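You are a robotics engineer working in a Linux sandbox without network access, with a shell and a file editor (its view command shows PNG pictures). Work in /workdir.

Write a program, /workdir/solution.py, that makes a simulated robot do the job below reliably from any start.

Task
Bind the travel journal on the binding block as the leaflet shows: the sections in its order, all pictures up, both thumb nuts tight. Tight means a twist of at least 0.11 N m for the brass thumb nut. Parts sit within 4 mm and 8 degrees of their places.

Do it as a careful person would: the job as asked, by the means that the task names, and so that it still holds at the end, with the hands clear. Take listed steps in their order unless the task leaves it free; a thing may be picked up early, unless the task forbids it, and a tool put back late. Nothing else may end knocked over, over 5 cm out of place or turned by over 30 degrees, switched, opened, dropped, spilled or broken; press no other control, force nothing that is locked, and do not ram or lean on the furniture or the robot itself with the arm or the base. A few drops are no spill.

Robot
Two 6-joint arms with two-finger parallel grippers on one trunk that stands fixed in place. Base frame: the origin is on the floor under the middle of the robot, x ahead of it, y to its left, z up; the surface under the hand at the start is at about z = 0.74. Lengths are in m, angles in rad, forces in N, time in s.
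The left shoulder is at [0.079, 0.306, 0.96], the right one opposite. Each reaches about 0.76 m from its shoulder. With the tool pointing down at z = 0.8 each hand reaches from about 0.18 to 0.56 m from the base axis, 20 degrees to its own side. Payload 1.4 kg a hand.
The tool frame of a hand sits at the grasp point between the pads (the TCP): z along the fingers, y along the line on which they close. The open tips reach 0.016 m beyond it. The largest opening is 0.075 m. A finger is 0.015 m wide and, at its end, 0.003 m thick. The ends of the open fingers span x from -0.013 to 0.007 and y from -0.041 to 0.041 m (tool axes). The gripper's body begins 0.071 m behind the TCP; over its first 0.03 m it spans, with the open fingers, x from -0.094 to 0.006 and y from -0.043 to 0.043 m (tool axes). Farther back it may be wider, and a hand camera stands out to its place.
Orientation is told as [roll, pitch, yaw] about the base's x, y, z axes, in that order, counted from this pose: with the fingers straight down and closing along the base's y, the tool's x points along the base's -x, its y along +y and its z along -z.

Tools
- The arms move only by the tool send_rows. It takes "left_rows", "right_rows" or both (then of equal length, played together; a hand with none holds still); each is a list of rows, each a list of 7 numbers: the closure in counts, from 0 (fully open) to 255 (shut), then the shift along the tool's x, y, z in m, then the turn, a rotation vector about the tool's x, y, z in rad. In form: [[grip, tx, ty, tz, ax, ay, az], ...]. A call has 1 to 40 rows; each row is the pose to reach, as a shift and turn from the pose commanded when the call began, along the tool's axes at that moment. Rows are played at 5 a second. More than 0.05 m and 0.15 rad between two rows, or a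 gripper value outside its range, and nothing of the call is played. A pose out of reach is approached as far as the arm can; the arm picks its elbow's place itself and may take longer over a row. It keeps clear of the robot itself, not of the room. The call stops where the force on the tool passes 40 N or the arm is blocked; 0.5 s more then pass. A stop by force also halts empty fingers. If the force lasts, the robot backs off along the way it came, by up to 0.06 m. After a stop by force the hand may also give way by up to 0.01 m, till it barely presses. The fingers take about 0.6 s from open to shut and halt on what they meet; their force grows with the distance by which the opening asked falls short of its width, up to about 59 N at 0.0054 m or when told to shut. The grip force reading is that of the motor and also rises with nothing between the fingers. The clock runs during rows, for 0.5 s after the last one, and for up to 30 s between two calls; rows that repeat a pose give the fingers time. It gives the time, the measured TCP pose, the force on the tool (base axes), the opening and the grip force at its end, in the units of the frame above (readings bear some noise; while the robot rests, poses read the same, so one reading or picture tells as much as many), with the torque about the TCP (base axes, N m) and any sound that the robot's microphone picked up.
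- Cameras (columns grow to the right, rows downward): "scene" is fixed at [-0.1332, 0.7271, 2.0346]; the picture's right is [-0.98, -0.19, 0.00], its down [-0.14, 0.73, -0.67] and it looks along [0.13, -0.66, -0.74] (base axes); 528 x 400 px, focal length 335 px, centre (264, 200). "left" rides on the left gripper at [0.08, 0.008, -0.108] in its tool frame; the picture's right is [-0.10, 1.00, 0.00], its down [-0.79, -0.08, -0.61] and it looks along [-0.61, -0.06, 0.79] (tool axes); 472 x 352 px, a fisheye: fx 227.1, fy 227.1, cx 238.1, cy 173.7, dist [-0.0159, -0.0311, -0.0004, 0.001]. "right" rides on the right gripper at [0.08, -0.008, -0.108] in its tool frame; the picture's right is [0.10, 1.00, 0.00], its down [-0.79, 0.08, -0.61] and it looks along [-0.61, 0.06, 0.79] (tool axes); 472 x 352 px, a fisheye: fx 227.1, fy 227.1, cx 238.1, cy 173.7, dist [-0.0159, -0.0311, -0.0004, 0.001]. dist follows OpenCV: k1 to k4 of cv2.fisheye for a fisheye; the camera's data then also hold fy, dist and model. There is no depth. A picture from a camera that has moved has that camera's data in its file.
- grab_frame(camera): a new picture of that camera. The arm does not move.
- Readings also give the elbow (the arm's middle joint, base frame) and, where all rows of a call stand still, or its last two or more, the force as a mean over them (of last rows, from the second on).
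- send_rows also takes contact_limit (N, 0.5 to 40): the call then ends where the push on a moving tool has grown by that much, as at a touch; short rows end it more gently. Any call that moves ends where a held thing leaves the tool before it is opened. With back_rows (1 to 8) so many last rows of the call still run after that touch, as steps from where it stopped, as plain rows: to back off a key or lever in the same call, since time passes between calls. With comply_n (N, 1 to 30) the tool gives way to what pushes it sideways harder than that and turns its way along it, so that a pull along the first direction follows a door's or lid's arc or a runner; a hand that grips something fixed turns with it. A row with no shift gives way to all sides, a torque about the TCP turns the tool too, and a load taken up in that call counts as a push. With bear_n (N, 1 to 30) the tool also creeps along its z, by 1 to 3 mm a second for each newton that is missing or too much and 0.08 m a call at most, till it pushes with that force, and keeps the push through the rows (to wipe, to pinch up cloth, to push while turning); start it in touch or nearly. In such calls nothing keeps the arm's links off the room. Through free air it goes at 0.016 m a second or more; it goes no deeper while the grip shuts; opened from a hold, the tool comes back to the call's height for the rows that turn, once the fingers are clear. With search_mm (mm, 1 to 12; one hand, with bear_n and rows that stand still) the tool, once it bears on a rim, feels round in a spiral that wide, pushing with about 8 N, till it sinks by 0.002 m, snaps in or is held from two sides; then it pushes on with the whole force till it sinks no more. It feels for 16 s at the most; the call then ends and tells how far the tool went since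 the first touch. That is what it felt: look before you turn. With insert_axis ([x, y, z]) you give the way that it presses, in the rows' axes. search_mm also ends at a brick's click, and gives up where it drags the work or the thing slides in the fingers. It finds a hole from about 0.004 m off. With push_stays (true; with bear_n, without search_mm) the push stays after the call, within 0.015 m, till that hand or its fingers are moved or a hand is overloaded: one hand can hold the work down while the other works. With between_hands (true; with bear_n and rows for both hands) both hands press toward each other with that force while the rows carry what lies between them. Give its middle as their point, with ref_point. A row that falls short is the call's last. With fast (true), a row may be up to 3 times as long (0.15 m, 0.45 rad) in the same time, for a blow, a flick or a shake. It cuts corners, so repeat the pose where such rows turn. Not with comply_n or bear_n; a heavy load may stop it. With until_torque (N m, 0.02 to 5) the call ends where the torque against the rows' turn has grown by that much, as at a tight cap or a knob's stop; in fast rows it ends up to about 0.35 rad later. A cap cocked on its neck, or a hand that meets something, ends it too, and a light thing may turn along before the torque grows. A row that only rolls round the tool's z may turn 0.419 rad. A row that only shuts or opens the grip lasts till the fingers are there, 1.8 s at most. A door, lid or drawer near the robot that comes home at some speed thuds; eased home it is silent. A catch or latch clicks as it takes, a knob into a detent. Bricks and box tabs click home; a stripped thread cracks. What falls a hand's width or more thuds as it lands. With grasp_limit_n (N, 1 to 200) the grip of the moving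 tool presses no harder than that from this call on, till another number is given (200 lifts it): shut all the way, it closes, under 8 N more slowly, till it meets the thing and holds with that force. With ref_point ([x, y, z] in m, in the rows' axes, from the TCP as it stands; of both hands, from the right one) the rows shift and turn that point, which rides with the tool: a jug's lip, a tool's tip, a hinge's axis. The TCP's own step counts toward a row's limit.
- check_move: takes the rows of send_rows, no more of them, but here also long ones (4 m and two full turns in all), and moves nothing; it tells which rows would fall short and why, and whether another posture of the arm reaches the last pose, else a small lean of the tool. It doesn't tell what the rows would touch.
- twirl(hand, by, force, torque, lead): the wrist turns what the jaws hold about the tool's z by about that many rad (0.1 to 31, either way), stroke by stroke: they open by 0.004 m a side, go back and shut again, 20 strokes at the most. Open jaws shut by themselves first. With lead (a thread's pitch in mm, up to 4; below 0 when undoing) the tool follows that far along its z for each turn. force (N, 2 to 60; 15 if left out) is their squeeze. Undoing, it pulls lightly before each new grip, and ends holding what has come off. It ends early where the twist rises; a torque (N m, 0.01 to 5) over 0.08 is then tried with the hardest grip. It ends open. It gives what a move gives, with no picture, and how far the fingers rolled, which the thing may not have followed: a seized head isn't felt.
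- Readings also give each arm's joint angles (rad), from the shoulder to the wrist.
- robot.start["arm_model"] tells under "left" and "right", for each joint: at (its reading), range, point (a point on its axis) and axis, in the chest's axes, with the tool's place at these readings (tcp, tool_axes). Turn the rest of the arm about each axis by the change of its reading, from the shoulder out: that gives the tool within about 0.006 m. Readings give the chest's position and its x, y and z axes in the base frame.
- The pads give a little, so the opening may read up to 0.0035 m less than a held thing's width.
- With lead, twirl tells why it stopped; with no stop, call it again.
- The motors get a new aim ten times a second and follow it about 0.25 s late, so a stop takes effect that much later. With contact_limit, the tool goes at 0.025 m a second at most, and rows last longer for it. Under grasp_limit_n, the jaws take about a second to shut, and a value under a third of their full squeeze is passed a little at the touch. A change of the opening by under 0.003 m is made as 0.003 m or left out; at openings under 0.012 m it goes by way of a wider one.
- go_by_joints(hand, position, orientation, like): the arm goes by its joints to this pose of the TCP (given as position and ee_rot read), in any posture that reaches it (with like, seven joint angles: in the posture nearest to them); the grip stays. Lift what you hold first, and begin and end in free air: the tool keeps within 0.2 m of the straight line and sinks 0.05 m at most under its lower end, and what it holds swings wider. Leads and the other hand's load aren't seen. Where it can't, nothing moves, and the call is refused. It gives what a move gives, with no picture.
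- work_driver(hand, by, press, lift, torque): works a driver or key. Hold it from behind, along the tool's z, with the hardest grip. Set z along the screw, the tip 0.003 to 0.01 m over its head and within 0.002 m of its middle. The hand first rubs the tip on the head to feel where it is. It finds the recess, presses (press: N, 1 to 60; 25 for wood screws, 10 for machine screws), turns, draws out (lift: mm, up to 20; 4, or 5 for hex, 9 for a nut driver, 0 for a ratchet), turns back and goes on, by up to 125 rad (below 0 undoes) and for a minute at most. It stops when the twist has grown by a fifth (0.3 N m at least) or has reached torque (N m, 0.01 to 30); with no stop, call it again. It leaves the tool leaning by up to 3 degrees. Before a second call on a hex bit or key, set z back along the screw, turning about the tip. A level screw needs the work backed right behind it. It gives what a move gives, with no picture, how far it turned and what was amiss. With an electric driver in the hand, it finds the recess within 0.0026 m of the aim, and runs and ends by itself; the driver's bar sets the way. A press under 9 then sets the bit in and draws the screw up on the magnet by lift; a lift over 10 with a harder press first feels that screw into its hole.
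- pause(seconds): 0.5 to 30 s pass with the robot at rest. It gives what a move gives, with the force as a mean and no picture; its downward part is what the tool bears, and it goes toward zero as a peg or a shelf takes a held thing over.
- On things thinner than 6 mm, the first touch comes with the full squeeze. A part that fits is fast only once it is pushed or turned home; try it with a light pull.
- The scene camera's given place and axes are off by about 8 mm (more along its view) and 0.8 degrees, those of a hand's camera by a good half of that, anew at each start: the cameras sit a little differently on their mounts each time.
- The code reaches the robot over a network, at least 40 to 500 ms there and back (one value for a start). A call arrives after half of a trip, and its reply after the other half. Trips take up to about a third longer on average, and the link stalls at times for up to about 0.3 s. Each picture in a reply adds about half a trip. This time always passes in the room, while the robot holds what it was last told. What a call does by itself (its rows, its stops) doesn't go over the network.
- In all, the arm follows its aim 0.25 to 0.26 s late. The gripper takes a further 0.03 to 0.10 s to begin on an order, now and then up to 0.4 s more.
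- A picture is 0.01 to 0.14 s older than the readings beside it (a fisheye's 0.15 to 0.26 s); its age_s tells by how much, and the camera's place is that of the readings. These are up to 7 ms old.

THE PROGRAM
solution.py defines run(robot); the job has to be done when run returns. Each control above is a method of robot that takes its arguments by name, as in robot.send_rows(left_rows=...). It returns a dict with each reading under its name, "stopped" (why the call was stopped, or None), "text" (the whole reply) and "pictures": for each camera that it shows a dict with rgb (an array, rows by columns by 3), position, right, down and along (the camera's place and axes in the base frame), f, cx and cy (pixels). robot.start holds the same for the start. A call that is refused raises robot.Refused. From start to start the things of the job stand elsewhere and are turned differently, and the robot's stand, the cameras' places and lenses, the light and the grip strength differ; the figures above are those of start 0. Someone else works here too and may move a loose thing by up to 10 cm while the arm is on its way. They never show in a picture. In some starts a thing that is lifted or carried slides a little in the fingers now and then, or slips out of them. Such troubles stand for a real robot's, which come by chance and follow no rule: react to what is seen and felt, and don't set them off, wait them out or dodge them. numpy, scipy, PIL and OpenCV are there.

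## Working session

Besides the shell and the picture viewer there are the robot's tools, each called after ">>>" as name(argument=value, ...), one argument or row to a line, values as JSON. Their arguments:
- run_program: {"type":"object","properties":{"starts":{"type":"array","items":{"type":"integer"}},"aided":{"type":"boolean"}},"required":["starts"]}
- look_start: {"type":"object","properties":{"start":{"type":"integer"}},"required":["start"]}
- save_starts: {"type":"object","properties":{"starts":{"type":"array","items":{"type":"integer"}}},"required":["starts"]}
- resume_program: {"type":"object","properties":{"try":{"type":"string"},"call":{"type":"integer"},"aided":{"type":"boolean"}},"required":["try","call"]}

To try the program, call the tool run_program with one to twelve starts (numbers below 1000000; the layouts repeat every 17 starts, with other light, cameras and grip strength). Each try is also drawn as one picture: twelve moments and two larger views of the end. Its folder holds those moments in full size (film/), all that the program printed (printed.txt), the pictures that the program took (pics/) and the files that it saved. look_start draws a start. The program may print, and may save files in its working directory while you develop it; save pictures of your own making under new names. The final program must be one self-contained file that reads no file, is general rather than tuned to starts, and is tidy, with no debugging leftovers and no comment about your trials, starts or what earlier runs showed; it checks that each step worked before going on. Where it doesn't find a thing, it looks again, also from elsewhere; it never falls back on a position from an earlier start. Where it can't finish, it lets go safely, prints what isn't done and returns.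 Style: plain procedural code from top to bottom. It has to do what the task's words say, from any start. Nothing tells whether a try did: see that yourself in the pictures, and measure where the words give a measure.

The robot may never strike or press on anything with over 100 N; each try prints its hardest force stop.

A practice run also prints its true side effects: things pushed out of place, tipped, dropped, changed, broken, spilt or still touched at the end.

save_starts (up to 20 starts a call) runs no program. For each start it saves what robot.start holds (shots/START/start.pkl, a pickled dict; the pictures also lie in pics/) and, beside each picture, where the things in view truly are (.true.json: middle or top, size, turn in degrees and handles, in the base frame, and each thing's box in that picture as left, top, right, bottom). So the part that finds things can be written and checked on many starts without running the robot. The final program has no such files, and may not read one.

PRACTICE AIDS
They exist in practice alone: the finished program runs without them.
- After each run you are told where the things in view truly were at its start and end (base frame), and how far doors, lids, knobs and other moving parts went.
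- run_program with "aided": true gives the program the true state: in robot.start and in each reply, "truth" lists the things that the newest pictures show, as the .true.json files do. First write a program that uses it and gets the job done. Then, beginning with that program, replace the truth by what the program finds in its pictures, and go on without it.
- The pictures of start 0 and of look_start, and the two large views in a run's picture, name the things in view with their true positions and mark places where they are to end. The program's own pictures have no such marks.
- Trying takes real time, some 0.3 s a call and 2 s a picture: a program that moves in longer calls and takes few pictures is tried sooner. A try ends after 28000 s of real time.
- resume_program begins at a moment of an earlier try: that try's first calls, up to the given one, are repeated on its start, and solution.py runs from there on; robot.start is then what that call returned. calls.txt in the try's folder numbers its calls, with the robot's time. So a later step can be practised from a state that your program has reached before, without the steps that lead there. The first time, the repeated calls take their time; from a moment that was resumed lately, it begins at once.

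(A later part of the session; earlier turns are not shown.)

>>> run_program(
  starts=[55,62,51,53,61,52,54,57,65,67],
  aided=true,
)

```text
start 55: the program ran to its end; ended at 1821 s after 715 calls; force stops 0; side effects: none; picture: runs/035_start55/film.png
truly, at the start (base frame, m): binding block middle [0.451, 0.174, 0.755], turned -86.0 degrees; black back cover middle [0.318, 0.199, 0.756], turned -102.0 degrees; purple journal section middle [0.407, -0.038, 0.756], turned -88.0 degrees; yellow journal section middle [0.353, 0.433, 0.756], turned -102.0 degrees; teal journal section middle [0.611, 0.378, 0.756], turned -102.0 degrees; red journal section middle [0.495, -0.035, 0.756], turned -88.0 degrees; green journal section middle [0.439, 0.415, 0.756], turned -102.0 degrees; pink journal section middle [0.582, -0.031, 0.756], turned -88.0 degrees; blue journal section middle [0.525, 0.397, 0.756], turned -102.0 degrees; orange journal section middle [0.319, -0.041, 0.756], turned -88.0 degrees; brown front cover middle [0.617, 0.183, 0.756], turned -77.0 degrees; leather washer middle [0.549, -0.214, 0.758], turned 99.0 degrees; brass thumb nut middle [0.284, -0.19, 0.746], turned 90.0 degrees; brass thumb nut middle [0.257, 0.005, 0.746], turned 159.0 degrees; drying rest middle [0.318, 0.199, 0.747], turned -102.0 degrees; white card box left front ear middle [0.364, -0.481, 0.741], turned to -0.0 degrees (shut 90.0, open 0.0)
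truly, at the end (base frame, m): binding block middle [0.451, 0.173, 0.755], turned -86.0 degrees; brass post bar middle [0.446, 0.246, 0.796], turned 93.0 degrees; brown front cover middle [0.45, 0.174, 0.807], turned -86.0 degrees; leather washer middle [0.463, 0.247, 0.811], turned 130.0 degrees; leather washer middle [0.428, 0.245, 0.811], turned -114.0 degrees; brass thumb nut middle [0.428, 0.245, 0.82], turned -164.0 degrees; brass thumb nut middle [0.464, 0.247, 0.82], turned 38.0 degrees; white card box left front ear middle [0.364, -0.481, 0.741], turned to -0.0 degrees (shut 90.0, open 0.0); red paint tube middle [0.375, -0.349, 0.75], turned -82.0 degrees; white card box inner wall middle [0.315, -0.6, 0.741], turned to 0.0 degrees (shut 90.0, open 0.0); white card box wall top middle [0.341, -0.6, 0.741], turned to -0.0 degrees (shut 90.0, open 0.0); white card box front wall middle [0.367, -0.6, 0.741], turned to -0.0 degrees (shut 90.0, open 0.0); white card box left side middle [0.458, -0.481, 0.741], turned to 0.0 degrees (shut 90.0, open 0.0); yellow paint tube middle [0.45, -0.349, 0.75], turned -96.0 degrees; drying rest middle [0.482, 0.406, 0.747], turned -102.0 degrees; drying rest middle [0.318, 0.199, 0.747], turned -102.0 degrees
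truly, parts that move: white card box left front ear turns from 90 (shut) to 0 (open) degrees: -0 at the start, -0 to -0 on the way, -0 at the end; white card box left back ear turns from 90 (shut) to 0 (open) degrees: 0 at the start, 0 to 0 on the way, 0 at the end; white card box left lid wing turns from 90 (shut) to 0 (open) degrees: 0 at the start, 0 to 0 on the way, 0 at the end; white card box inner wall turns from 90 (shut) to 0 (open) degrees: 0 at the start, 0 to 0 on the way, 0 at the end; white card box front wall turns from 90 (shut) to 0 (open) degrees: -0 at the start, -0 to -0 on the way, -0 at the end; white card box wall top turns from 90 (shut) to 0 (open) degrees: -0 at the start, -0 to -0 on the way, -0 at the end; white card box left side turns from 90 (shut) to 0 (open) degrees: 0 at the start, 0 to 0 on the way, 0 at the end
The journal is bound.
calls 715 t 1821 pictures 175 mishaps 0

start 62: the program ran to its end; ended at 2383 s after 883 calls; force stops 0; side effects: none; picture: runs/035_start62/film.png
truly, at the start (base frame, m): binding block middle [0.355, 0.092, 0.755], turned 98.0 degrees; brass post bar middle [0.554, -0.324, 0.778], turned 134.0 degrees; black back cover middle [0.221, 0.074, 0.756], turned -101.0 degrees; purple journal section middle [0.311, -0.137, 0.756], turned -95.0 degrees; yellow journal section middle [0.223, 0.306, 0.756], turned -82.0 degrees; teal journal section middle [0.485, 0.345, 0.756], turned -82.0 degrees; red journal section middle [0.399, -0.145, 0.756], turned -95.0 degrees; green journal section middle [0.31, 0.319, 0.756], turned -82.0 degrees; pink journal section middle [0.486, -0.152, 0.756], turned -95.0 degrees; blue journal section middle [0.397, 0.332, 0.756], turned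 -82.0 degrees; orange journal section middle [0.223, -0.13, 0.756], turned -95.0 degrees; brown front cover middle [0.482, 0.086, 0.756], turned -78.0 degrees; leather washer middle [0.425, -0.316, 0.758], turned 97.0 degrees; leather washer middle [0.475, -0.31, 0.758], turned 97.0 degrees; brass thumb nut middle [0.285, -0.249, 0.746], turned -85.0 degrees; drying rest middle [0.355, -0.141, 0.747], turned -95.0 degrees
truly, at the end (base frame, m): binding block middle [0.355, 0.092, 0.755], turned 98.0 degrees; black back cover middle [0.356, 0.092, 0.772], turned 98.0 degrees; yellow journal section middle [0.356, 0.092, 0.779], turned 98.0 degrees; teal journal section middle [0.355, 0.091, 0.783], turned 98.0 degrees; red journal section middle [0.355, 0.092, 0.787], turned 98.0 degrees; green journal section middle [0.356, 0.092, 0.791], turned 98.0 degrees; pink journal section middle [0.355, 0.091, 0.795], turned 98.0 degrees; blue journal section middle [0.356, 0.091, 0.799], turned 98.0 degrees; orange journal section middle [0.356, 0.092, 0.803], turned 98.0 degrees; brown front cover middle [0.355, 0.091, 0.807], turned 98.0 degrees; leather washer middle [0.347, 0.017, 0.811], turned 131.0 degrees; leather washer middle [0.396, -0.041, 0.742], turned -15.0 degrees; brass thumb nut middle [0.348, 0.017, 0.82], turned 174.0 degrees; brass thumb nut middle [0.383, 0.022, 0.82], turned 173.0 degrees; red paint tube middle [0.275, -0.448, 0.75], turned -82.0 degrees; yellow paint tube middle [0.35, -0.448, 0.75], turned -96.0 degrees
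truly, parts that move: white card box left back ear turns from 90 (shut) to 0 (open) degrees: 0 at the start, 0 to 0 on the way, 0 at the end; white card box left front ear turns from 90 (shut) to 0 (open) degrees: -0 at the start, -0 to -0 on the way, -0 at the end; white card box left side turns from 90 (shut) to 0 (open) degrees: 0 at the start, 0 to 0 on the way, 0 at the end
The journal is bound.
calls 883 t 2383 pictures 192 mishaps 2

start 51: the program ran to its end; ended at 1592 s after 670 calls; force stops 0; side effects: none; picture: runs/035_start51/film.png
truly, at the start (base frame, m): binding block middle [0.523, -0.023, 0.755], turned -92.0 degrees; brass post bar middle [0.682, -0.164, 0.77], turned 166.0 degrees; black back cover middle [0.375, -0.048, 0.756], turned -72.0 degrees; purple journal section middle [0.439, -0.26, 0.756], turned -90.0 degrees; yellow journal section middle [0.484, 0.186, 0.756], turned -81.0 degrees; teal journal section middle [0.745, 0.227, 0.756], turned -81.0 degrees; red journal section middle [0.527, -0.26, 0.756], turned -90.0 degrees; green journal section middle [0.571, 0.2, 0.756], turned -81.0 degrees; pink journal section middle [0.615, -0.259, 0.756], turned -90.0 degrees; blue journal section middle [0.658, 0.213, 0.756], turned -81.0 degrees; orange journal section middle [0.351, -0.26, 0.756], turned -90.0 degrees; brown front cover middle [0.644, -0.018, 0.756], turned -100.0 degrees; leather washer middle [0.485, -0.388, 0.758], turned 90.0 degrees; leather washer middle [0.535, -0.388, 0.758], turned 90.0 degrees; brass thumb nut middle [0.52, -0.454, 0.746], turned -93.0 degrees; brass thumb nut middle [0.338, -0.392, 0.746], turned -54.0 degrees
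truly, at the end (base frame, m): binding block middle [0.523, -0.023, 0.755], turned -92.0 degrees; brass post bar middle [0.525, 0.05, 0.796], turned 88.0 degrees; black back cover middle [0.521, -0.023, 0.772], turned -93.0 degrees; purple journal section middle [0.523, -0.023, 0.775], turned -93.0 degrees; yellow journal section middle [0.522, -0.022, 0.779], turned -92.0 degrees; teal journal section middle [0.522, -0.023, 0.783], turned -92.0 degrees; red journal section middle [0.524, -0.023, 0.787], turned -92.0 degrees; green journal section middle [0.522, -0.022, 0.791], turned -92.0 degrees; pink journal section middle [0.521, -0.023, 0.795], turned -93.0 degrees; blue journal section middle [0.522, -0.023, 0.799], turned -93.0 degrees; orange journal section middle [0.523, -0.023, 0.803], turned -92.0 degrees; brown front cover middle [0.523, -0.023, 0.807], turned -92.0 degrees; leather washer middle [0.485, -0.388, 0.758], turned 90.0 degrees; leather washer middle [0.448, -0.051, 0.748], turned -60.0 degrees; brass thumb nut middle [0.52, -0.454, 0.746], turned -93.0 degrees; brass thumb nut middle [0.338, -0.392, 0.746], turned -54.0 degrees
truly, parts that move: white card box left front ear turns from 90 (shut) to 0 (open) degrees: -0 at the start, -0 to -0 on the way, -0 at the end
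Stopped, as there is no way to take the first washer. Not done: the first washer on; the second washer on; the first nut on; the second nut on; the stack evened up; the first nut tight; the second nut tight; the first nut tight; the second nut tight; the stack evened up again.
calls 670 t 1592 pictures 206 mishaps 7

start 53: the program ran to its end; ended at 2109 s after 873 calls; force stops 0; side effects: none; picture: runs/035_start53/film.png
truly, at the start (base frame, m): binding block middle [0.507, 0.015, 0.755], turned -96.0 degrees; brass post bar middle [0.347, -0.328, 0.77], turned -156.0 degrees; black back cover middle [0.361, 0.006, 0.756], turned -77.0 degrees; purple journal section middle [0.461, -0.195, 0.756], turned -90.0 degrees; yellow journal section middle [0.394, 0.313, 0.756], turned -107.0 degrees; teal journal section middle [0.646, 0.234, 0.756], turned -107.0 degrees; red journal section middle [0.549, -0.195, 0.756], turned -90.0 degrees; green journal section middle [0.478, 0.287, 0.756], turned -107.0 degrees; pink journal section middle [0.637, -0.195, 0.756], turned -90.0 degrees; blue journal section middle [0.562, 0.26, 0.756], turned -107.0 degrees; orange journal section middle [0.373, -0.195, 0.756], turned -90.0 degrees; brown front cover middle [0.634, 0.033, 0.756], turned -78.0 degrees; leather washer middle [0.519, -0.328, 0.758], turned 91.0 degrees; leather washer middle [0.569, -0.327, 0.758], turned 91.0 degrees; brass thumb nut middle [0.708, -0.383, 0.746], turned -103.0 degrees; brass thumb nut middle [0.402, -0.423, 0.746], turned 36.0 degrees
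truly, at the end (base frame, m): binding block middle [0.507, 0.015, 0.755], turned -97.0 degrees; black back cover middle [0.507, 0.016, 0.772], turned -96.0 degrees; purple journal section middle [0.507, 0.015, 0.775], turned -96.0 degrees; yellow journal section middle [0.507, 0.016, 0.779], turned -96.0 degrees; teal journal section middle [0.507, 0.016, 0.783], turned -96.0 degrees; red journal section middle [0.507, 0.016, 0.787], turned -96.0 degrees; green journal section middle [0.508, 0.016, 0.791], turned -97.0 degrees; pink journal section middle [0.507, 0.016, 0.795], turned -96.0 degrees; blue journal section middle [0.508, 0.016, 0.799], turned -97.0 degrees; orange journal section middle [0.507, 0.016, 0.803], turned -96.0 degrees; brown front cover middle [0.507, 0.016, 0.807], turned -97.0 degrees; leather washer middle [0.533, 0.086, 0.811], turned -144.0 degrees; leather washer middle [0.497, 0.091, 0.811], turned 127.0 degrees; brass thumb nut middle [0.497, 0.09, 0.82], turned -121.0 degrees; brass thumb nut middle [0.533, 0.086, 0.82], turned 9.0 degrees; red paint tube middle [0.425, -0.498, 0.75], turned -82.0 degrees
truly, parts that move: white card box left front ear turns from 90 (shut) to 0 (open) degrees: -0 at the start, -0 to -0 on the way, -0 at the end; white card box inner wall turns from 90 (shut) to 0 (open) degrees: 0 at the start, 0 to 0 on the way, 0 at the end; white card box left side turns from 90 (shut) to 0 (open) degrees: 0 at the start, 0 to 0 on the way, 0 at the end
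The journal is bound.
calls 873 t 2109 pictures 203 mishaps 0

start 61: the program ran to its end; ended at 2033 s after 808 calls; force stops 0; side effects: none; picture: runs/035_start61/film.png
truly, at the start (base frame, m): binding block middle [0.504, 0.095, 0.755], turned -101.0 degrees; brass post bar middle [0.674, -0.276, 0.77], turned -81.0 degrees; black back cover middle [0.37, 0.039, 0.756], turned -81.0 degrees; purple journal section middle [0.451, -0.156, 0.756], turned -87.0 degrees; yellow journal section middle [0.376, 0.315, 0.756], turned -83.0 degrees; teal journal section middle [0.638, 0.349, 0.756], turned -83.0 degrees; red journal section middle [0.539, -0.151, 0.756], turned -87.0 degrees; green journal section middle [0.464, 0.327, 0.756], turned -83.0 degrees; pink journal section middle [0.627, -0.146, 0.756], turned -87.0 degrees; blue journal section middle [0.551, 0.338, 0.756], turned -83.0 degrees; orange journal section middle [0.363, -0.161, 0.756], turned -87.0 degrees; brown front cover middle [0.659, 0.123, 0.756], turned -79.0 degrees; leather washer middle [0.485, -0.288, 0.758], turned 90.0 degrees; leather washer middle [0.535, -0.288, 0.758], turned 90.0 degrees; drying rest middle [0.37, 0.039, 0.747], turned -81.0 degrees; drying rest middle [0.495, -0.153, 0.747], turned -87.0 degrees
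truly, at the end (base frame, m): binding block middle [0.504, 0.095, 0.755], turned -101.0 degrees; black back cover middle [0.504, 0.096, 0.772], turned -101.0 degrees; purple journal section middle [0.504, 0.096, 0.775], turned -101.0 degrees; yellow journal section middle [0.504, 0.096, 0.779], turned -101.0 degrees; teal journal section middle [0.504, 0.096, 0.783], turned -101.0 degrees; red journal section middle [0.504, 0.096, 0.787], turned -101.0 degrees; green journal section middle [0.503, 0.096, 0.791], turned -101.0 degrees; pink journal section middle [0.503, 0.096, 0.795], turned -101.0 degrees; blue journal section middle [0.504, 0.096, 0.799], turned -101.0 degrees; orange journal section middle [0.504, 0.096, 0.803], turned -101.0 degrees; brown front cover middle [0.502, 0.096, 0.807], turned -102.0 degrees; leather washer middle [0.536, 0.165, 0.811], turned -92.0 degrees; leather washer middle [0.5, 0.171, 0.811], turned 68.0 degrees; brass thumb nut middle [0.5, 0.171, 0.82], turned -146.0 degrees; brass thumb nut middle [0.535, 0.164, 0.82], turned 88.0 degrees; red paint tube middle [0.425, -0.448, 0.75], turned -82.0 degrees
truly, parts that move: white card box left front ear turns from 90 (shut) to 0 (open) degrees: -0 at the start, -0 to -0 on the way, -0 at the end
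The journal is bound.
calls 808 t 2033 pictures 180 mishaps 0

start 52: the program ran to its end; ended at 1779 s after 702 calls; force stops 0; side effects: none; picture: runs/035_start52/film.png
truly, at the start (base frame, m): binding block middle [0.421, 0.02, 0.755], turned -90.0 degrees; brass post bar middle [0.353, -0.402, 0.77], turned 85.0 degrees; black back cover middle [0.272, 0.005, 0.756], turned -85.0 degrees; purple journal section middle [0.388, -0.195, 0.756], turned -87.0 degrees; yellow journal section middle [0.295, 0.229, 0.756], turned -83.0 degrees; teal journal section middle [0.557, 0.262, 0.756], turned -83.0 degrees; red journal section middle [0.476, -0.19, 0.756], turned -87.0 degrees; green journal section middle [0.383, 0.24, 0.756], turned -83.0 degrees; pink journal section middle [0.564, -0.185, 0.756], turned -87.0 degrees; blue journal section middle [0.47, 0.251, 0.756], turned -83.0 degrees; orange journal section middle [0.3, -0.199, 0.756], turned -87.0 degrees; brown front cover middle [0.563, 0.039, 0.756], turned -85.0 degrees; leather washer middle [0.394, -0.33, 0.758], turned 90.0 degrees; leather washer middle [0.444, -0.33, 0.758], turned 90.0 degrees; brass thumb nut middle [0.516, -0.371, 0.748], turned -1.0 degrees; brass thumb nut middle [0.429, -0.415, 0.746], turned -68.0 degrees
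truly, at the end (base frame, m): binding block middle [0.421, 0.02, 0.755], turned -90.0 degrees; brass post bar middle [0.421, 0.093, 0.796], turned 89.0 degrees; black back cover middle [0.422, 0.02, 0.772], turned -89.0 degrees; purple journal section middle [0.422, 0.02, 0.775], turned -90.0 degrees; yellow journal section middle [0.422, 0.02, 0.779], turned -89.0 degrees; teal journal section middle [0.422, 0.02, 0.783], turned -90.0 degrees; red journal section middle [0.422, 0.02, 0.787], turned -89.0 degrees; green journal section middle [0.422, 0.02, 0.791], turned -90.0 degrees; pink journal section middle [0.422, 0.02, 0.795], turned -90.0 degrees; blue journal section middle [0.422, 0.02, 0.799], turned -90.0 degrees; orange journal section middle [0.421, 0.02, 0.803], turned -90.0 degrees; brown front cover middle [0.422, 0.02, 0.807], turned -89.0 degrees; leather washer middle [0.439, 0.094, 0.811], turned 106.0 degrees; leather washer middle [0.403, 0.093, 0.811], turned 118.0 degrees; brass thumb nut middle [0.403, 0.094, 0.82], turned 48.0 degrees; brass thumb nut middle [0.439, 0.093, 0.82], turned -95.0 degrees
The journal is bound.
calls 702 t 1779 pictures 170 mishaps 0

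start 54: the program ran to its end; ended at 1467 s after 529 calls; force stops 0; side effects: none; picture: runs/035_start54/film.png
truly, at the start (base frame, m): binding block middle [0.46, 0.064, 0.755], turned -99.0 degrees; brass post bar middle [0.309, -0.304, 0.77], turned -116.0 degrees; black back cover middle [0.305, 0.105, 0.756], turned -93.0 degrees; purple journal section middle [0.384, -0.153, 0.756], turned -89.0 degrees; yellow journal section middle [0.334, 0.378, 0.756], turned -102.0 degrees; teal journal section middle [0.592, 0.324, 0.756], turned -102.0 degrees; red journal section middle [0.472, -0.151, 0.756], turned -89.0 degrees; green journal section middle [0.42, 0.36, 0.756], turned -102.0 degrees; pink journal section middle [0.56, -0.149, 0.756], turned -89.0 degrees; blue journal section middle [0.506, 0.342, 0.756], turned -102.0 degrees; orange journal section middle [0.296, -0.154, 0.756], turned -89.0 degrees; brown front cover middle [0.602, 0.058, 0.756], turned -104.0 degrees; leather washer middle [0.474, -0.288, 0.758], turned 90.0 degrees; brass thumb nut middle [0.572, -0.385, 0.746], turned 157.0 degrees; drying rest middle [0.305, 0.105, 0.747], turned -93.0 degrees; drying rest middle [0.428, -0.152, 0.747], turned -89.0 degrees
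truly, at the end (base frame, m): binding block middle [0.457, 0.065, 0.755], turned -100.0 degrees; brass post bar middle [0.532, 0.125, 0.783], turned -101.0 degrees; black back cover middle [0.5, 0.056, 0.79], turned -103.0 degrees; purple journal section middle [0.504, 0.056, 0.79], turned -102.0 degrees; yellow journal section middle [0.506, 0.055, 0.785], turned -103.0 degrees; teal journal section middle [0.51, 0.054, 0.784], turned -102.0 degrees; red journal section middle [0.514, 0.054, 0.783], turned -101.0 degrees; green journal section middle [0.519, 0.053, 0.782], turned -100.0 degrees; pink journal section middle [0.526, 0.052, 0.777], turned -98.0 degrees; blue journal section middle [0.526, 0.052, 0.77], turned -100.0 degrees; orange journal section middle [0.53, 0.051, 0.769], turned -99.0 degrees; brown front cover middle [0.534, 0.05, 0.768], turned -98.0 degrees; brass thumb nut middle [0.566, 0.118, 0.778], turned 97.0 degrees; red paint tube middle [0.375, -0.449, 0.75], turned -82.0 degrees; white card box left front ear middle [0.364, -0.581, 0.741], turned to -0.0 degrees (shut 90.0, open 0.0); yellow paint tube middle [0.45, -0.449, 0.75], turned -96.0 degrees
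truly, parts that move: white card box left side turns from 90 (shut) to 0 (open) degrees: 0 at the start, 0 to 0 on the way, 0 at the end; white card box left front ear turns from 90 (shut) to 0 (open) degrees: -0 at the start, -0 to -0 on the way, -0 at the end
Stopped, as the first nut is not to be seen on its post. Not done: the first nut tight; the second nut tight; the first nut tight; the second nut tight; the stack evened up again.
calls 529 t 1467 pictures 150 mishaps 7

start 57: the program ran to its end; ended at 1501 s after 665 calls; force stops 0; side effects: none; picture: runs/035_start57/film.png
truly, at the start (base frame, m): binding block middle [0.408, 0.07, 0.755], turned -91.0 degrees; brass post bar middle [0.561, -0.361, 0.77], turned 125.0 degrees; black back cover middle [0.257, 0.059, 0.756], turned -86.0 degrees; purple journal section middle [0.386, -0.15, 0.756], turned -89.0 degrees; yellow journal section middle [0.278, 0.28, 0.756], turned -90.0 degrees; teal journal section middle [0.542, 0.281, 0.756], turned -90.0 degrees; red journal section middle [0.474, -0.148, 0.756], turned -89.0 degrees; green journal section middle [0.366, 0.28, 0.756], turned -90.0 degrees; pink journal section middle [0.562, -0.146, 0.756], turned -89.0 degrees; blue journal section middle [0.454, 0.281, 0.756], turned -90.0 degrees; orange journal section middle [0.298, -0.151, 0.756], turned -89.0 degrees; brown front cover middle [0.566, 0.052, 0.756], turned -73.0 degrees; leather washer middle [0.385, -0.288, 0.758], turned 90.0 degrees; leather washer middle [0.435, -0.288, 0.758], turned 90.0 degrees; brass thumb nut middle [0.26, -0.354, 0.746], turned 176.0 degrees; brass thumb nut middle [0.323, -0.002, 0.746], turned 9.0 degrees
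truly, at the end (base frame, m): binding block middle [0.408, 0.07, 0.755], turned -92.0 degrees; brass post bar middle [0.41, 0.143, 0.796], turned 88.0 degrees; black back cover middle [0.407, 0.071, 0.772], turned -92.0 degrees; purple journal section middle [0.407, 0.071, 0.775], turned -92.0 degrees; yellow journal section middle [0.407, 0.07, 0.779], turned -92.0 degrees; teal journal section middle [0.407, 0.07, 0.783], turned -92.0 degrees; red journal section middle [0.407, 0.071, 0.787], turned -92.0 degrees; green journal section middle [0.407, 0.07, 0.791], turned -92.0 degrees; brown front cover middle [0.407, 0.07, 0.807], turned -92.0 degrees; leather washer middle [0.427, 0.143, 0.811], turned 105.0 degrees; leather washer middle [0.392, 0.144, 0.811], turned 118.0 degrees; brass thumb nut middle [0.392, 0.144, 0.82], turned 141.0 degrees; brass thumb nut middle [0.428, 0.143, 0.82], turned -81.0 degrees; red paint tube middle [0.325, -0.449, 0.75], turned -82.0 degrees; white card box left front ear middle [0.314, -0.581, 0.741], turned to -0.0 degrees (shut 90.0, open 0.0); yellow paint tube middle [0.4, -0.449, 0.75], turned -96.0 degrees
truly, parts that move: white card box left back ear turns from 90 (shut) to 0 (open) degrees: 0 at the start, 0 to 0 on the way, 0 at the end; white card box left front ear turns from 90 (shut) to 0 (open) degrees: -0 at the start, -0 to -0 on the way, -0 at the end
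The journal is bound.
calls 665 t 1500 pictures 152 mishaps 0

start 65: the program ran to its end; ended at 1651 s after 654 calls; force stops 0; side effects: none; picture: runs/035_start65/film.png
truly, at the start (base frame, m): binding block middle [0.407, 0.027, 0.755], turned -74.0 degrees; brass post bar middle [0.385, -0.405, 0.77], turned 15.0 degrees; black back cover middle [0.279, 0.053, 0.756], turned -89.0 degrees; purple journal section middle [0.361, -0.195, 0.756], turned -90.0 degrees; yellow journal section middle [0.27, 0.273, 0.756], turned -80.0 degrees; teal journal section middle [0.53, 0.318, 0.756], turned -80.0 degrees; red journal section middle [0.449, -0.195, 0.756], turned -90.0 degrees; green journal section middle [0.357, 0.288, 0.756], turned -80.0 degrees; pink journal section middle [0.537, -0.195, 0.756], turned -90.0 degrees; blue journal section middle [0.444, 0.303, 0.756], turned -80.0 degrees; orange journal section middle [0.273, -0.195, 0.756], turned -90.0 degrees; brown front cover middle [0.55, 0.023, 0.756], turned -90.0 degrees; leather washer middle [0.382, -0.322, 0.758], turned 91.0 degrees; leather washer middle [0.432, -0.322, 0.758], turned 91.0 degrees; brass thumb nut middle [0.491, -0.404, 0.746], turned 81.0 degrees; brass thumb nut middle [0.21, -0.135, 0.746], turned -151.0 degrees
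truly, at the end (base frame, m): binding block middle [0.407, 0.027, 0.755], turned -74.0 degrees; brass post bar middle [0.387, 0.097, 0.796], turned -75.0 degrees; black back cover middle [0.407, 0.027, 0.772], turned -74.0 degrees; purple journal section middle [0.407, 0.027, 0.775], turned -74.0 degrees; yellow journal section middle [0.408, 0.027, 0.779], turned -74.0 degrees; teal journal section middle [0.407, 0.027, 0.783], turned -74.0 degrees; red journal section middle [0.407, 0.027, 0.787], turned -74.0 degrees; green journal section middle [0.407, 0.027, 0.791], turned -74.0 degrees; pink journal section middle [0.407, 0.027, 0.795], turned -74.0 degrees; blue journal section middle [0.407, 0.027, 0.799], turned -75.0 degrees; orange journal section middle [0.407, 0.027, 0.803], turned -75.0 degrees; brown front cover middle [0.407, 0.027, 0.807], turned -74.0 degrees; leather washer middle [0.404, 0.102, 0.811], turned 142.0 degrees; leather washer middle [0.37, 0.093, 0.811], turned 101.0 degrees; brass thumb nut middle [0.405, 0.102, 0.82], turned 106.0 degrees; brass thumb nut middle [0.37, 0.093, 0.82], turned 164.0 degrees
truly, parts that move: white card box left front ear turns from 90 (shut) to 0 (open) degrees: -0 at the start, -0 to -0 on the way, -0 at the end
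The journal is bound.
calls 654 t 1650 pictures 161 mishaps 0

start 67: the program ran to its end; ended at 1721 s after 709 calls; force stops 0; side effects: none; picture: runs/035_start67/film.png
truly, at the start (base frame, m): binding block middle [0.407, 0.175, 0.755], turned -101.0 degrees; brass post bar middle [0.617, -0.263, 0.77], turned 134.0 degrees; black back cover middle [0.257, 0.217, 0.756], turned -90.0 degrees; purple journal section middle [0.36, -0.043, 0.756], turned -94.0 degrees; yellow journal section middle [0.293, 0.458, 0.756], turned -99.0 degrees; teal journal section middle [0.554, 0.417, 0.756], turned -99.0 degrees; red journal section middle [0.448, -0.05, 0.756], turned -94.0 degrees; green journal section middle [0.38, 0.444, 0.756], turned -99.0 degrees; pink journal section middle [0.535, -0.057, 0.756], turned -94.0 degrees; blue journal section middle [0.467, 0.431, 0.756], turned -99.0 degrees; orange journal section middle [0.272, -0.037, 0.756], turned -94.0 degrees; brown front cover middle [0.548, 0.215, 0.756], turned -96.0 degrees; leather washer middle [0.385, -0.188, 0.758], turned 90.0 degrees; leather washer middle [0.435, -0.188, 0.758], turned 90.0 degrees; brass thumb nut middle [0.258, -0.226, 0.746], turned -117.0 degrees; brass thumb nut middle [0.217, 0.077, 0.746], turned -103.0 degrees
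truly, at the end (base frame, m): binding block middle [0.407, 0.175, 0.755], turned -101.0 degrees; brass post bar middle [0.422, 0.247, 0.796], turned 78.0 degrees; orange journal section middle [0.408, 0.175, 0.803], turned -101.0 degrees; brown front cover middle [0.406, 0.175, 0.807], turned -102.0 degrees; leather washer middle [0.439, 0.243, 0.811], turned 88.0 degrees; leather washer middle [0.405, 0.251, 0.811], turned 86.0 degrees; brass thumb nut middle [0.404, 0.25, 0.82], turned -18.0 degrees; brass thumb nut middle [0.439, 0.243, 0.82], turned -17.0 degrees; white card box left front ear middle [0.314, -0.481, 0.741], turned to -0.0 degrees (shut 90.0, open 0.0); red paint tube middle [0.325, -0.348, 0.75], turned -82.0 degrees; white card box inner wall middle [0.265, -0.6, 0.741], turned to 0.0 degrees (shut 90.0, open 0.0); white card box wall top middle [0.291, -0.6, 0.741], turned to -0.0 degrees (shut 90.0, open 0.0); white card box front wall middle [0.317, -0.6, 0.741], turned to -0.0 degrees (shut 90.0, open 0.0); white card box left side middle [0.408, -0.481, 0.741], turned to 0.0 degrees (shut 90.0, open 0.0); drying rest middle [0.423, 0.438, 0.747], turned -99.0 degrees; yellow paint tube middle [0.4, -0.348, 0.75], turned -96.0 degrees
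truly, parts that move: white card box left side turns from 90 (shut) to 0 (open) degrees: 0 at the start, 0 to 0 on the way, 0 at the end; white card box left back ear turns from 90 (shut) to 0 (open) degrees: 0 at the start, 0 to 0 on the way, 0 at the end; white card box left lid wing turns from 90 (shut) to 0 (open) degrees: 0 at the start, 0 to 0 on the way, 0 at the end; white card box left front ear turns from 90 (shut) to 0 (open) degrees: -0 at the start, -0 to -0 on the way, -0 at the end; white card box inner wall turns from 90 (shut) to 0 (open) degrees: 0 at the start, 0 to 0 on the way, 0 at the end; white card box front wall turns from 90 (shut) to 0 (open) degrees: -0 at the start, -0 to -0 on the way, -0 at the end; white card box wall top turns from 90 (shut) to 0 (open) degrees: -0 at the start, -0 to -0 on the way, -0 at the end
The journal is bound.
calls 709 t 1721 pictures 170 mishaps 0
```

```bash
cd /workdir; ls runs/035_start54; grep -n "!!\|STOPPED\|SOUND" runs/035_start{54,62,51}/trace.txt | cut -c1-230; tail -75 runs/035_start54/trace.txt | cut -c1-170 | head -60
```

```text
calls.txt
ck_0.pkl
ck_1.pkl
ck_10.pkl
ck_11.pkl
ck_12.pkl
ck_13.pkl
ck_14.pkl
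ck_15.pkl
ck_16.pkl
ck_17.pkl
ck_2.pkl
ck_3.pkl
ck_4.pkl
ck_5.pkl
ck_6.pkl
ck_7.pkl
ck_8.pkl
ck_9.pkl
ck_end.pkl
dev.pkl
film
film.png
pics
printed.txt
solution.py
trace.txt
runs/035_start54/trace.txt:200: 200    535  [STOPPED send_rows: stopped in row 7 (left hand): the held thing left the tool; the commanded pose is now the measured one]
runs/035_start54/trace.txt:201: 202    538  !! lay_plate: the left arm was stopped: stopped in row 7 (left hand): the held thing left the tool; the commanded pose is now the measured one
runs/035_start54/trace.txt:524: 493   1362  !! tighten: the first nut is not to be seen on its post
runs/035_start54/trace.txt:533: 499   1380  !! tighten: the first nut is not to be seen on its post
runs/035_start54/trace.txt:542: 506   1400  !! tighten: the first nut is not to be seen on its post
runs/035_start54/trace.txt:551: 512   1418  !! tighten: the first nut is not to be seen on its post
runs/035_start54/trace.txt:560: 518   1436  !! tighten: the first nut is not to be seen on its post
runs/035_start54/trace.txt:569: 524   1454  !! tighten: the first nut is not to be seen on its post
runs/035_start62/trace.txt:341: 365    996   !! slide: the right arm was stopped: a pose was out of reach
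runs/035_start62/trace.txt:479: 501   1359  !! put_washer: the second washer is not on its post
runs/035_start51/trace.txt:202: 221    558  !! lay_plate: there is no way to take the teal
runs/035_start51/trace.txt:444: 434   1043  [STOPPED send_rows: stopped in row 21 (left hand): the held thing left the tool; the commanded pose is now the measured one]
runs/035_start51/trace.txt:445: 434   1043  [SOUND heard: thud]
runs/035_start51/trace.txt:446: 436   1045  !! put_washer: the left arm was stopped: stopped in row 21 (left hand): the held thing left the tool; the commanded pose is now the measured one
runs/035_start51/trace.txt:508: 566   1380  !! put_washer: a pose is out of the left arm's reach
runs/035_start51/trace.txt:516: 616   1478  !! put_washer: a pose is out of the left arm's reach
runs/035_start51/trace.txt:535: 662   1575  !! put_washer: there is no way to take the first washer
runs/035_start51/trace.txt:543: 664   1579  !! put_washer: there is no way to take the first washer
runs/035_start51/trace.txt:551: 666   1583  !! put_washer: there is no way to take the first washer
 470   1306  look_at_block  -> (,<459.9 65.4 769.8 y-98.5 l0.0>)
 473   1313  settle  -> 0.663
 474   1316  too_high  -> -0.005825
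 474   1316  too_high  -> -0.005825
 477   1320  fit_small  -> fit s0.87 v1.00 m0.87 <453.3 139.3 828.6 y-98.6 l0.0>
 477   1320 ## checkpoint 15
 477   1320 square_stack 
 477   1320  find_block 
 480   1328   fit_outline  -> fit s0.99 v0.49 m0.00 <460.2 64.6 768.6 y-98.5 l0.6>
 480   1328   fit_outline  -> fit s0.97 v0.48 m0.00 <460.0 64.5 769.1 y-98.5 l0.1>
 480   1328   see block 0.12 -> <460.0 64.5 769.1 y-98.5 l0.0>
 480   1328  plan_move  -> L c0.3 p[60.  0. 12.] t12 r0 y-0
 482   1333  fit_outline  -> fit s0.97 v0.21 m0.00 <459.1 64.3 770.0 y-98.6 l0.0>
 482   1333  fit_outline  -> fit s0.97 v0.21 m0.00 <459.1 64.3 770.0 y-98.6 l0.0>
 482   1333  see block 0.12 -> <459.1 64.3 770.0 y-98.6 l0.0>
 486   1343  settle  -> 28.94
 487   1346  shut -> 38.8
 489   1350 ## checkpoint 16
 489   1350 tighten first nut
 489   1350  find_block 
 491   1355   fit_outline  -> fit s0.97 v0.49 m0.00 <457.2 64.5 770.7 y-100.4 l0.2>
 491   1355   fit_outline  -> fit s0.99 v0.49 m0.00 <457.2 64.4 770.8 y-100.4 l0.1>
 491   1355   see block 0.12 -> <457.2 64.4 770.8 y-100.4 l0.0>
 491   1355  plan_strokes  -> L t7 -2.41..1.61
 493   1362  fit_small  -> fit s0.00 v1.00 m0.00 <488.1 132.9 826.0 y-100.4 l0.0>
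 493   1362  !! tighten: the first nut is not to be seen on its post
 493   1362 free_hands 
 495   1367 tighten first nut
 495   1367  find_block 
 497   1373   fit_outline  -> fit s0.99 v0.46 m0.00 <457.1 64.9 770.2 y-100.3 l0.4>
 497   1373   fit_outline  -> fit s0.99 v0.46 m0.00 <457.0 64.8 770.4 y-100.3 l0.2>
 497   1373   see block 0.12 -> <457.0 64.8 770.4 y-100.3 l0.0>
 497   1373  plan_strokes  -> L t7 -2.41..1.61
 499   1380  fit_small  -> fit s0.00 v1.00 m0.00 <487.9 133.2 826.0 y-100.3 l0.0>
 499   1380  !! tighten: the first nut is not to be seen on its post
 499   1380 free_hands 
 501   1385 tighten first nut
 501   1385  find_block 
 504   1392   fit_outline  -> fit s0.95 v0.48 m0.00 <457.0 64.3 770.1 y-100.4 l0.5>
 504   1392   fit_outline  -> fit s0.95 v0.48 m0.00 <456.9 64.2 770.4 y-100.3 l0.2>
 504   1392   see block 0.12 -> <456.9 64.2 770.4 y-100.3 l0.0>
 504   1392  plan_strokes  -> L t7 -2.41..1.61
 506   1400  fit_small  -> fit s0.00 v1.00 m0.00 <487.8 133.0 826.0 y-100.3 l0.0>
 506   1400  !! tighten: the first nut is not to be seen on its post
 506   1400 free_hands 
 508   1404 tighten first nut
 508   1404  find_block 
 510   1410   fit_outline  -> fit s0.96 v0.48 m0.00 <457.0 64.7 770.5 y-100.3 l0.3>
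 510   1410   fit_outline  -> fit s0.95 v0.48 m0.00 <457.0 64.6 770.7 y-100.3 l0.1>
 510   1410   see block 0.12 -> <457.0 64.6 770.7 y-100.3 l0.0>
 510   1410  plan_strokes  -> L t7 -2.41..1.61
 512   1418  fit_small  -> fit s0.00 v1.00 m0.00 <487.8 133.1 826.0 y-100.3 l0.0>
 512   1418  !! tighten: the first nut is not to be seen on its post
 512   1418 free_hands 
 514   1422 tighten first nut
 514   1422  find_block 
 516   1428   fit_outline  -> fit s0.96 v0.47 m0.00 <457.2 64.3 770.8 y-100.3 l0.3>
 516   1428   fit_outline  -> fit s0.96 v0.47 m0.00 <457.2 64.2 770.7 y-100.2 l0.1>
 516   1428   see block 0.12 -> <457.2 64.2 770.7 y-100.2 l0.0>
 516   1428  plan_strokes  -> L t7 -2.41..1.61
```

```bash
cd /workdir && cat src/80_screwing.py src/90_run.py
```

```text
# ---------------------------------------------------------------- screwing the nuts down

THREAD_PITCH, NUT_GAP = 0.001, 0.026
LIGHT_GRIP, FIRM_GRIP = 15, 55
SEATED_TWIST, TIGHT_TWIST = 0.105, 0.27


def round_nut(middle, yaw, tilt):
    """The tool pose with the fingertips on both sides of a nut."""
    return grasp(middle, yaw, tilt, 0, 2 * NUT_RADIUS, lowest=middle[2] - 0.0038).T


def plan_strokes(job, name):
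    """The arm, tilt and range of yaws for the longest stroke round a nut."""
    middle, options = job.things[name].T[:3, 3], []
    boxes = obstacles(job, [name] + WASHERS)
    for arm in job.arms.values():
        yaws = bearing(arm, middle)[0] + np.arange(-2.4, 2.41, 0.06)
        for tilt in np.radians((0, 7, 14, 21, 28, 35)):
            poses = np.array([round_nut(middle - 0.004 * UP, yaw, tilt) for yaw in yaws])
            joints, room = room_at(arm, poses, NUT_GAP)
            able = (room > 0.03) & (joints[:, 2] > JOINT_LOW[2] + 0.3) & (room_at(arm, shifted(poses, 0.028 * UP), NUT_GAP)[1] > -0.04)
            able &= [fits and hand_fits(boxes, T, NUT_GAP, 0.001) for fits, T in zip(able, poses)]
            ends = np.flatnonzero(np.diff(np.r_[0, able, 0])).reshape(-1, 2)
            options += [Record(arm=arm, tilt=tilt, low=yaws[a], high=yaws[b - 1]) for a, b in ends]
    plan = max(options, key=lambda option: option.high - option.low - 2 * option.tilt, default=None)
    if plan is None or plan.high - plan.low < 0.7:
        raise RuntimeError("no hand can turn the %s" % name)
    return plan


def swing(job, plan, middle, start, end, rest=1):
    """Turns the hand round the nut. Returns the twist against a clockwise turn that is felt at the end.

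    The wrist lags behind the arm's other joints, so the hand goes slowly where the wrist has much to do.
    """
    arm, yaws = plan.arm, np.linspace(start, end, 25)
    joints = joints_at(arm, np.array([round_nut(middle, yaw, plan.tilt) for yaw in yaws]))
    lagging = np.c_[joints[1:, :3], joints[:-1, 3:]]
    strays = np.linalg.norm((forward(arm.hand, joints[1:]) - forward(arm.hand, lagging))[:, :3, 3], axis=1)
    rows = np.r_[0, np.cumsum(np.maximum(strays / 0.007, abs(yaws[1] - yaws[0]) / 0.14))]
    path = [joints_at(arm, round_nut(middle, yaw, plan.tilt)) for yaw in np.interp(eased(rows[-1], 1) * rows[-1], rows, yaws)]
    follow(job, arm, path, rest)
    return arm.twist


def grip_nut(job, plan, name, middle, yaw, force):
    """Centres the open fingers on the nut by sight and shuts them. Returns the nut's middle."""
    arm = plan.arm
    fit = fit_outline(look(job, arm), pose(middle), nut_outline, (0.003, 0.003, 0.0003, 0.003, 0.003, 1), (6, 4, 2.5, 2))
    if fit.support > 0.5:
        middle = np.r_[fit.T[:2, 3], middle[2]]
    settle(job, arm, round_nut(middle, yaw, plan.tilt), PAD_POINT, (0.001, 0.001, 0.03, 0.1), 2)
    set_grip(job, arm, 0, force, 6)
    if not grips(arm, 2 * NUT_RADIUS):
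        raise RuntimeError("the fingers missed the %s" % name)
    return middle


def tighten(job, name):
    """Runs a nut down with a light grip, which slips once it is seated, and tightens it with a firm one."""
    find_block(job)
    plan, thing = plan_strokes(job, name), job.things[name]
    arm, middle = plan.arm, thing.T[:3, 3].copy()
    seated_z = BLOCK_Z + stack_height(job) + WASHER_HEIGHT + NUT_HEIGHT / 2 - 0.0007
    arm.gap = NUT_GAP
    travel(job, arm, shifted(round_nut(middle, plan.high, plan.tilt), UP * 0.02))
    fit = fit_small(look(job, arm), thing.T, "nut", STANDING * (1, 1, 0.2, 1, 1, 1))
    if fit.support < 0.5:
        raise RuntimeError("the %s is not to be seen on its post" % name)
    middle[:2] = fit.T[:2, 3]
    move(job, arm, *(shifted(round_nut(middle, plan.high, plan.tilt), UP * z) for z in (0.014, 0)), speed=0.03)
    seated, turned, twist = False, 0.0, 0.0
    while twist < TIGHT_TWIST:
        if turned > 11 * 2 * np.pi:
            raise RuntimeError("the %s does not get tight" % name)
        seated = seated or middle[2] <= seated_z + 0.0001
        middle = grip_nut(job, plan, name, middle, plan.high, FIRM_GRIP if seated else LIGHT_GRIP)
        yaw = plan.high
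        if seated:
            while twist < TIGHT_TWIST and yaw > plan.low + 0.07:
                step = min(0.07 if twist > SEATED_TWIST or yaw == plan.high else 0.14, yaw - plan.low)
                twist, yaw = swing(job, plan, middle, yaw, yaw - step, rest=2), yaw - step
        else:
            seated, yaw = swing(job, plan, middle, yaw, plan.low) > SEATED_TWIST, plan.low
        set_grip(job, arm, NUT_GAP, rows=3)
        turned += plan.high - yaw
        middle[2] = max(middle[2] - THREAD_PITCH * (plan.high - yaw) / (2 * np.pi), seated_z)
        note_on_block(job, name, pose(np.r_[thing.on_block[:2, 3], middle[2] - BLOCK_Z]))
        if twist < TIGHT_TWIST:
            swing(job, plan, middle, yaw, plan.high)
    note_on_block(job, name, pose(np.r_[thing.on_block[:2, 3], seated_z - BLOCK_Z]))
    lift(job, arm, 0.025)


# ---------------------------------------------------------------- the job

def binding_steps(job):
    """The leaflet's steps: what each brings about, its routine and the routine's arguments."""
    return ([("the post bar in its pocket", set_bar)]
            + [("the %s %s laid on" % (name, "section" if name in SECTION_PAINTS else "cover"), lay_plate, name)
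               for name in ["back"] + job.order + ["front"]]
            + [("the %s on" % name, put_washer, name, hole) for name, hole in zip(WASHERS, HOLES)]
            + [("the %s on" % name, put_nut, name, hole) for name, hole in zip(NUTS, HOLES)]
            + [("the stack evened up", square_stack)]
            + [("the %s tight" % name, tighten, name) for name in 2 * NUTS]
            + [("the stack evened up again", square_stack)])


def clear_away(job):
    free_hands(job)
    for arm in job.arms.values():
        park(job, arm)


def run(robot):
    job = new_job(robot)
    steps = [("the whole binding",)]
    try:
        persist(job, survey)
        steps = binding_steps(job)
        while steps:
            persist(job, *steps[0][1:])
            steps.pop(0)
        print("The journal is bound.")
    except RuntimeError as error:
        print("Stopped, as %s. Not done: %s." % (error, "; ".join(step[0] for step in steps)))
    try:
        persist(job, clear_away)
    except RuntimeError as error:
        print("The hands are not clear, as %s." % error)
```

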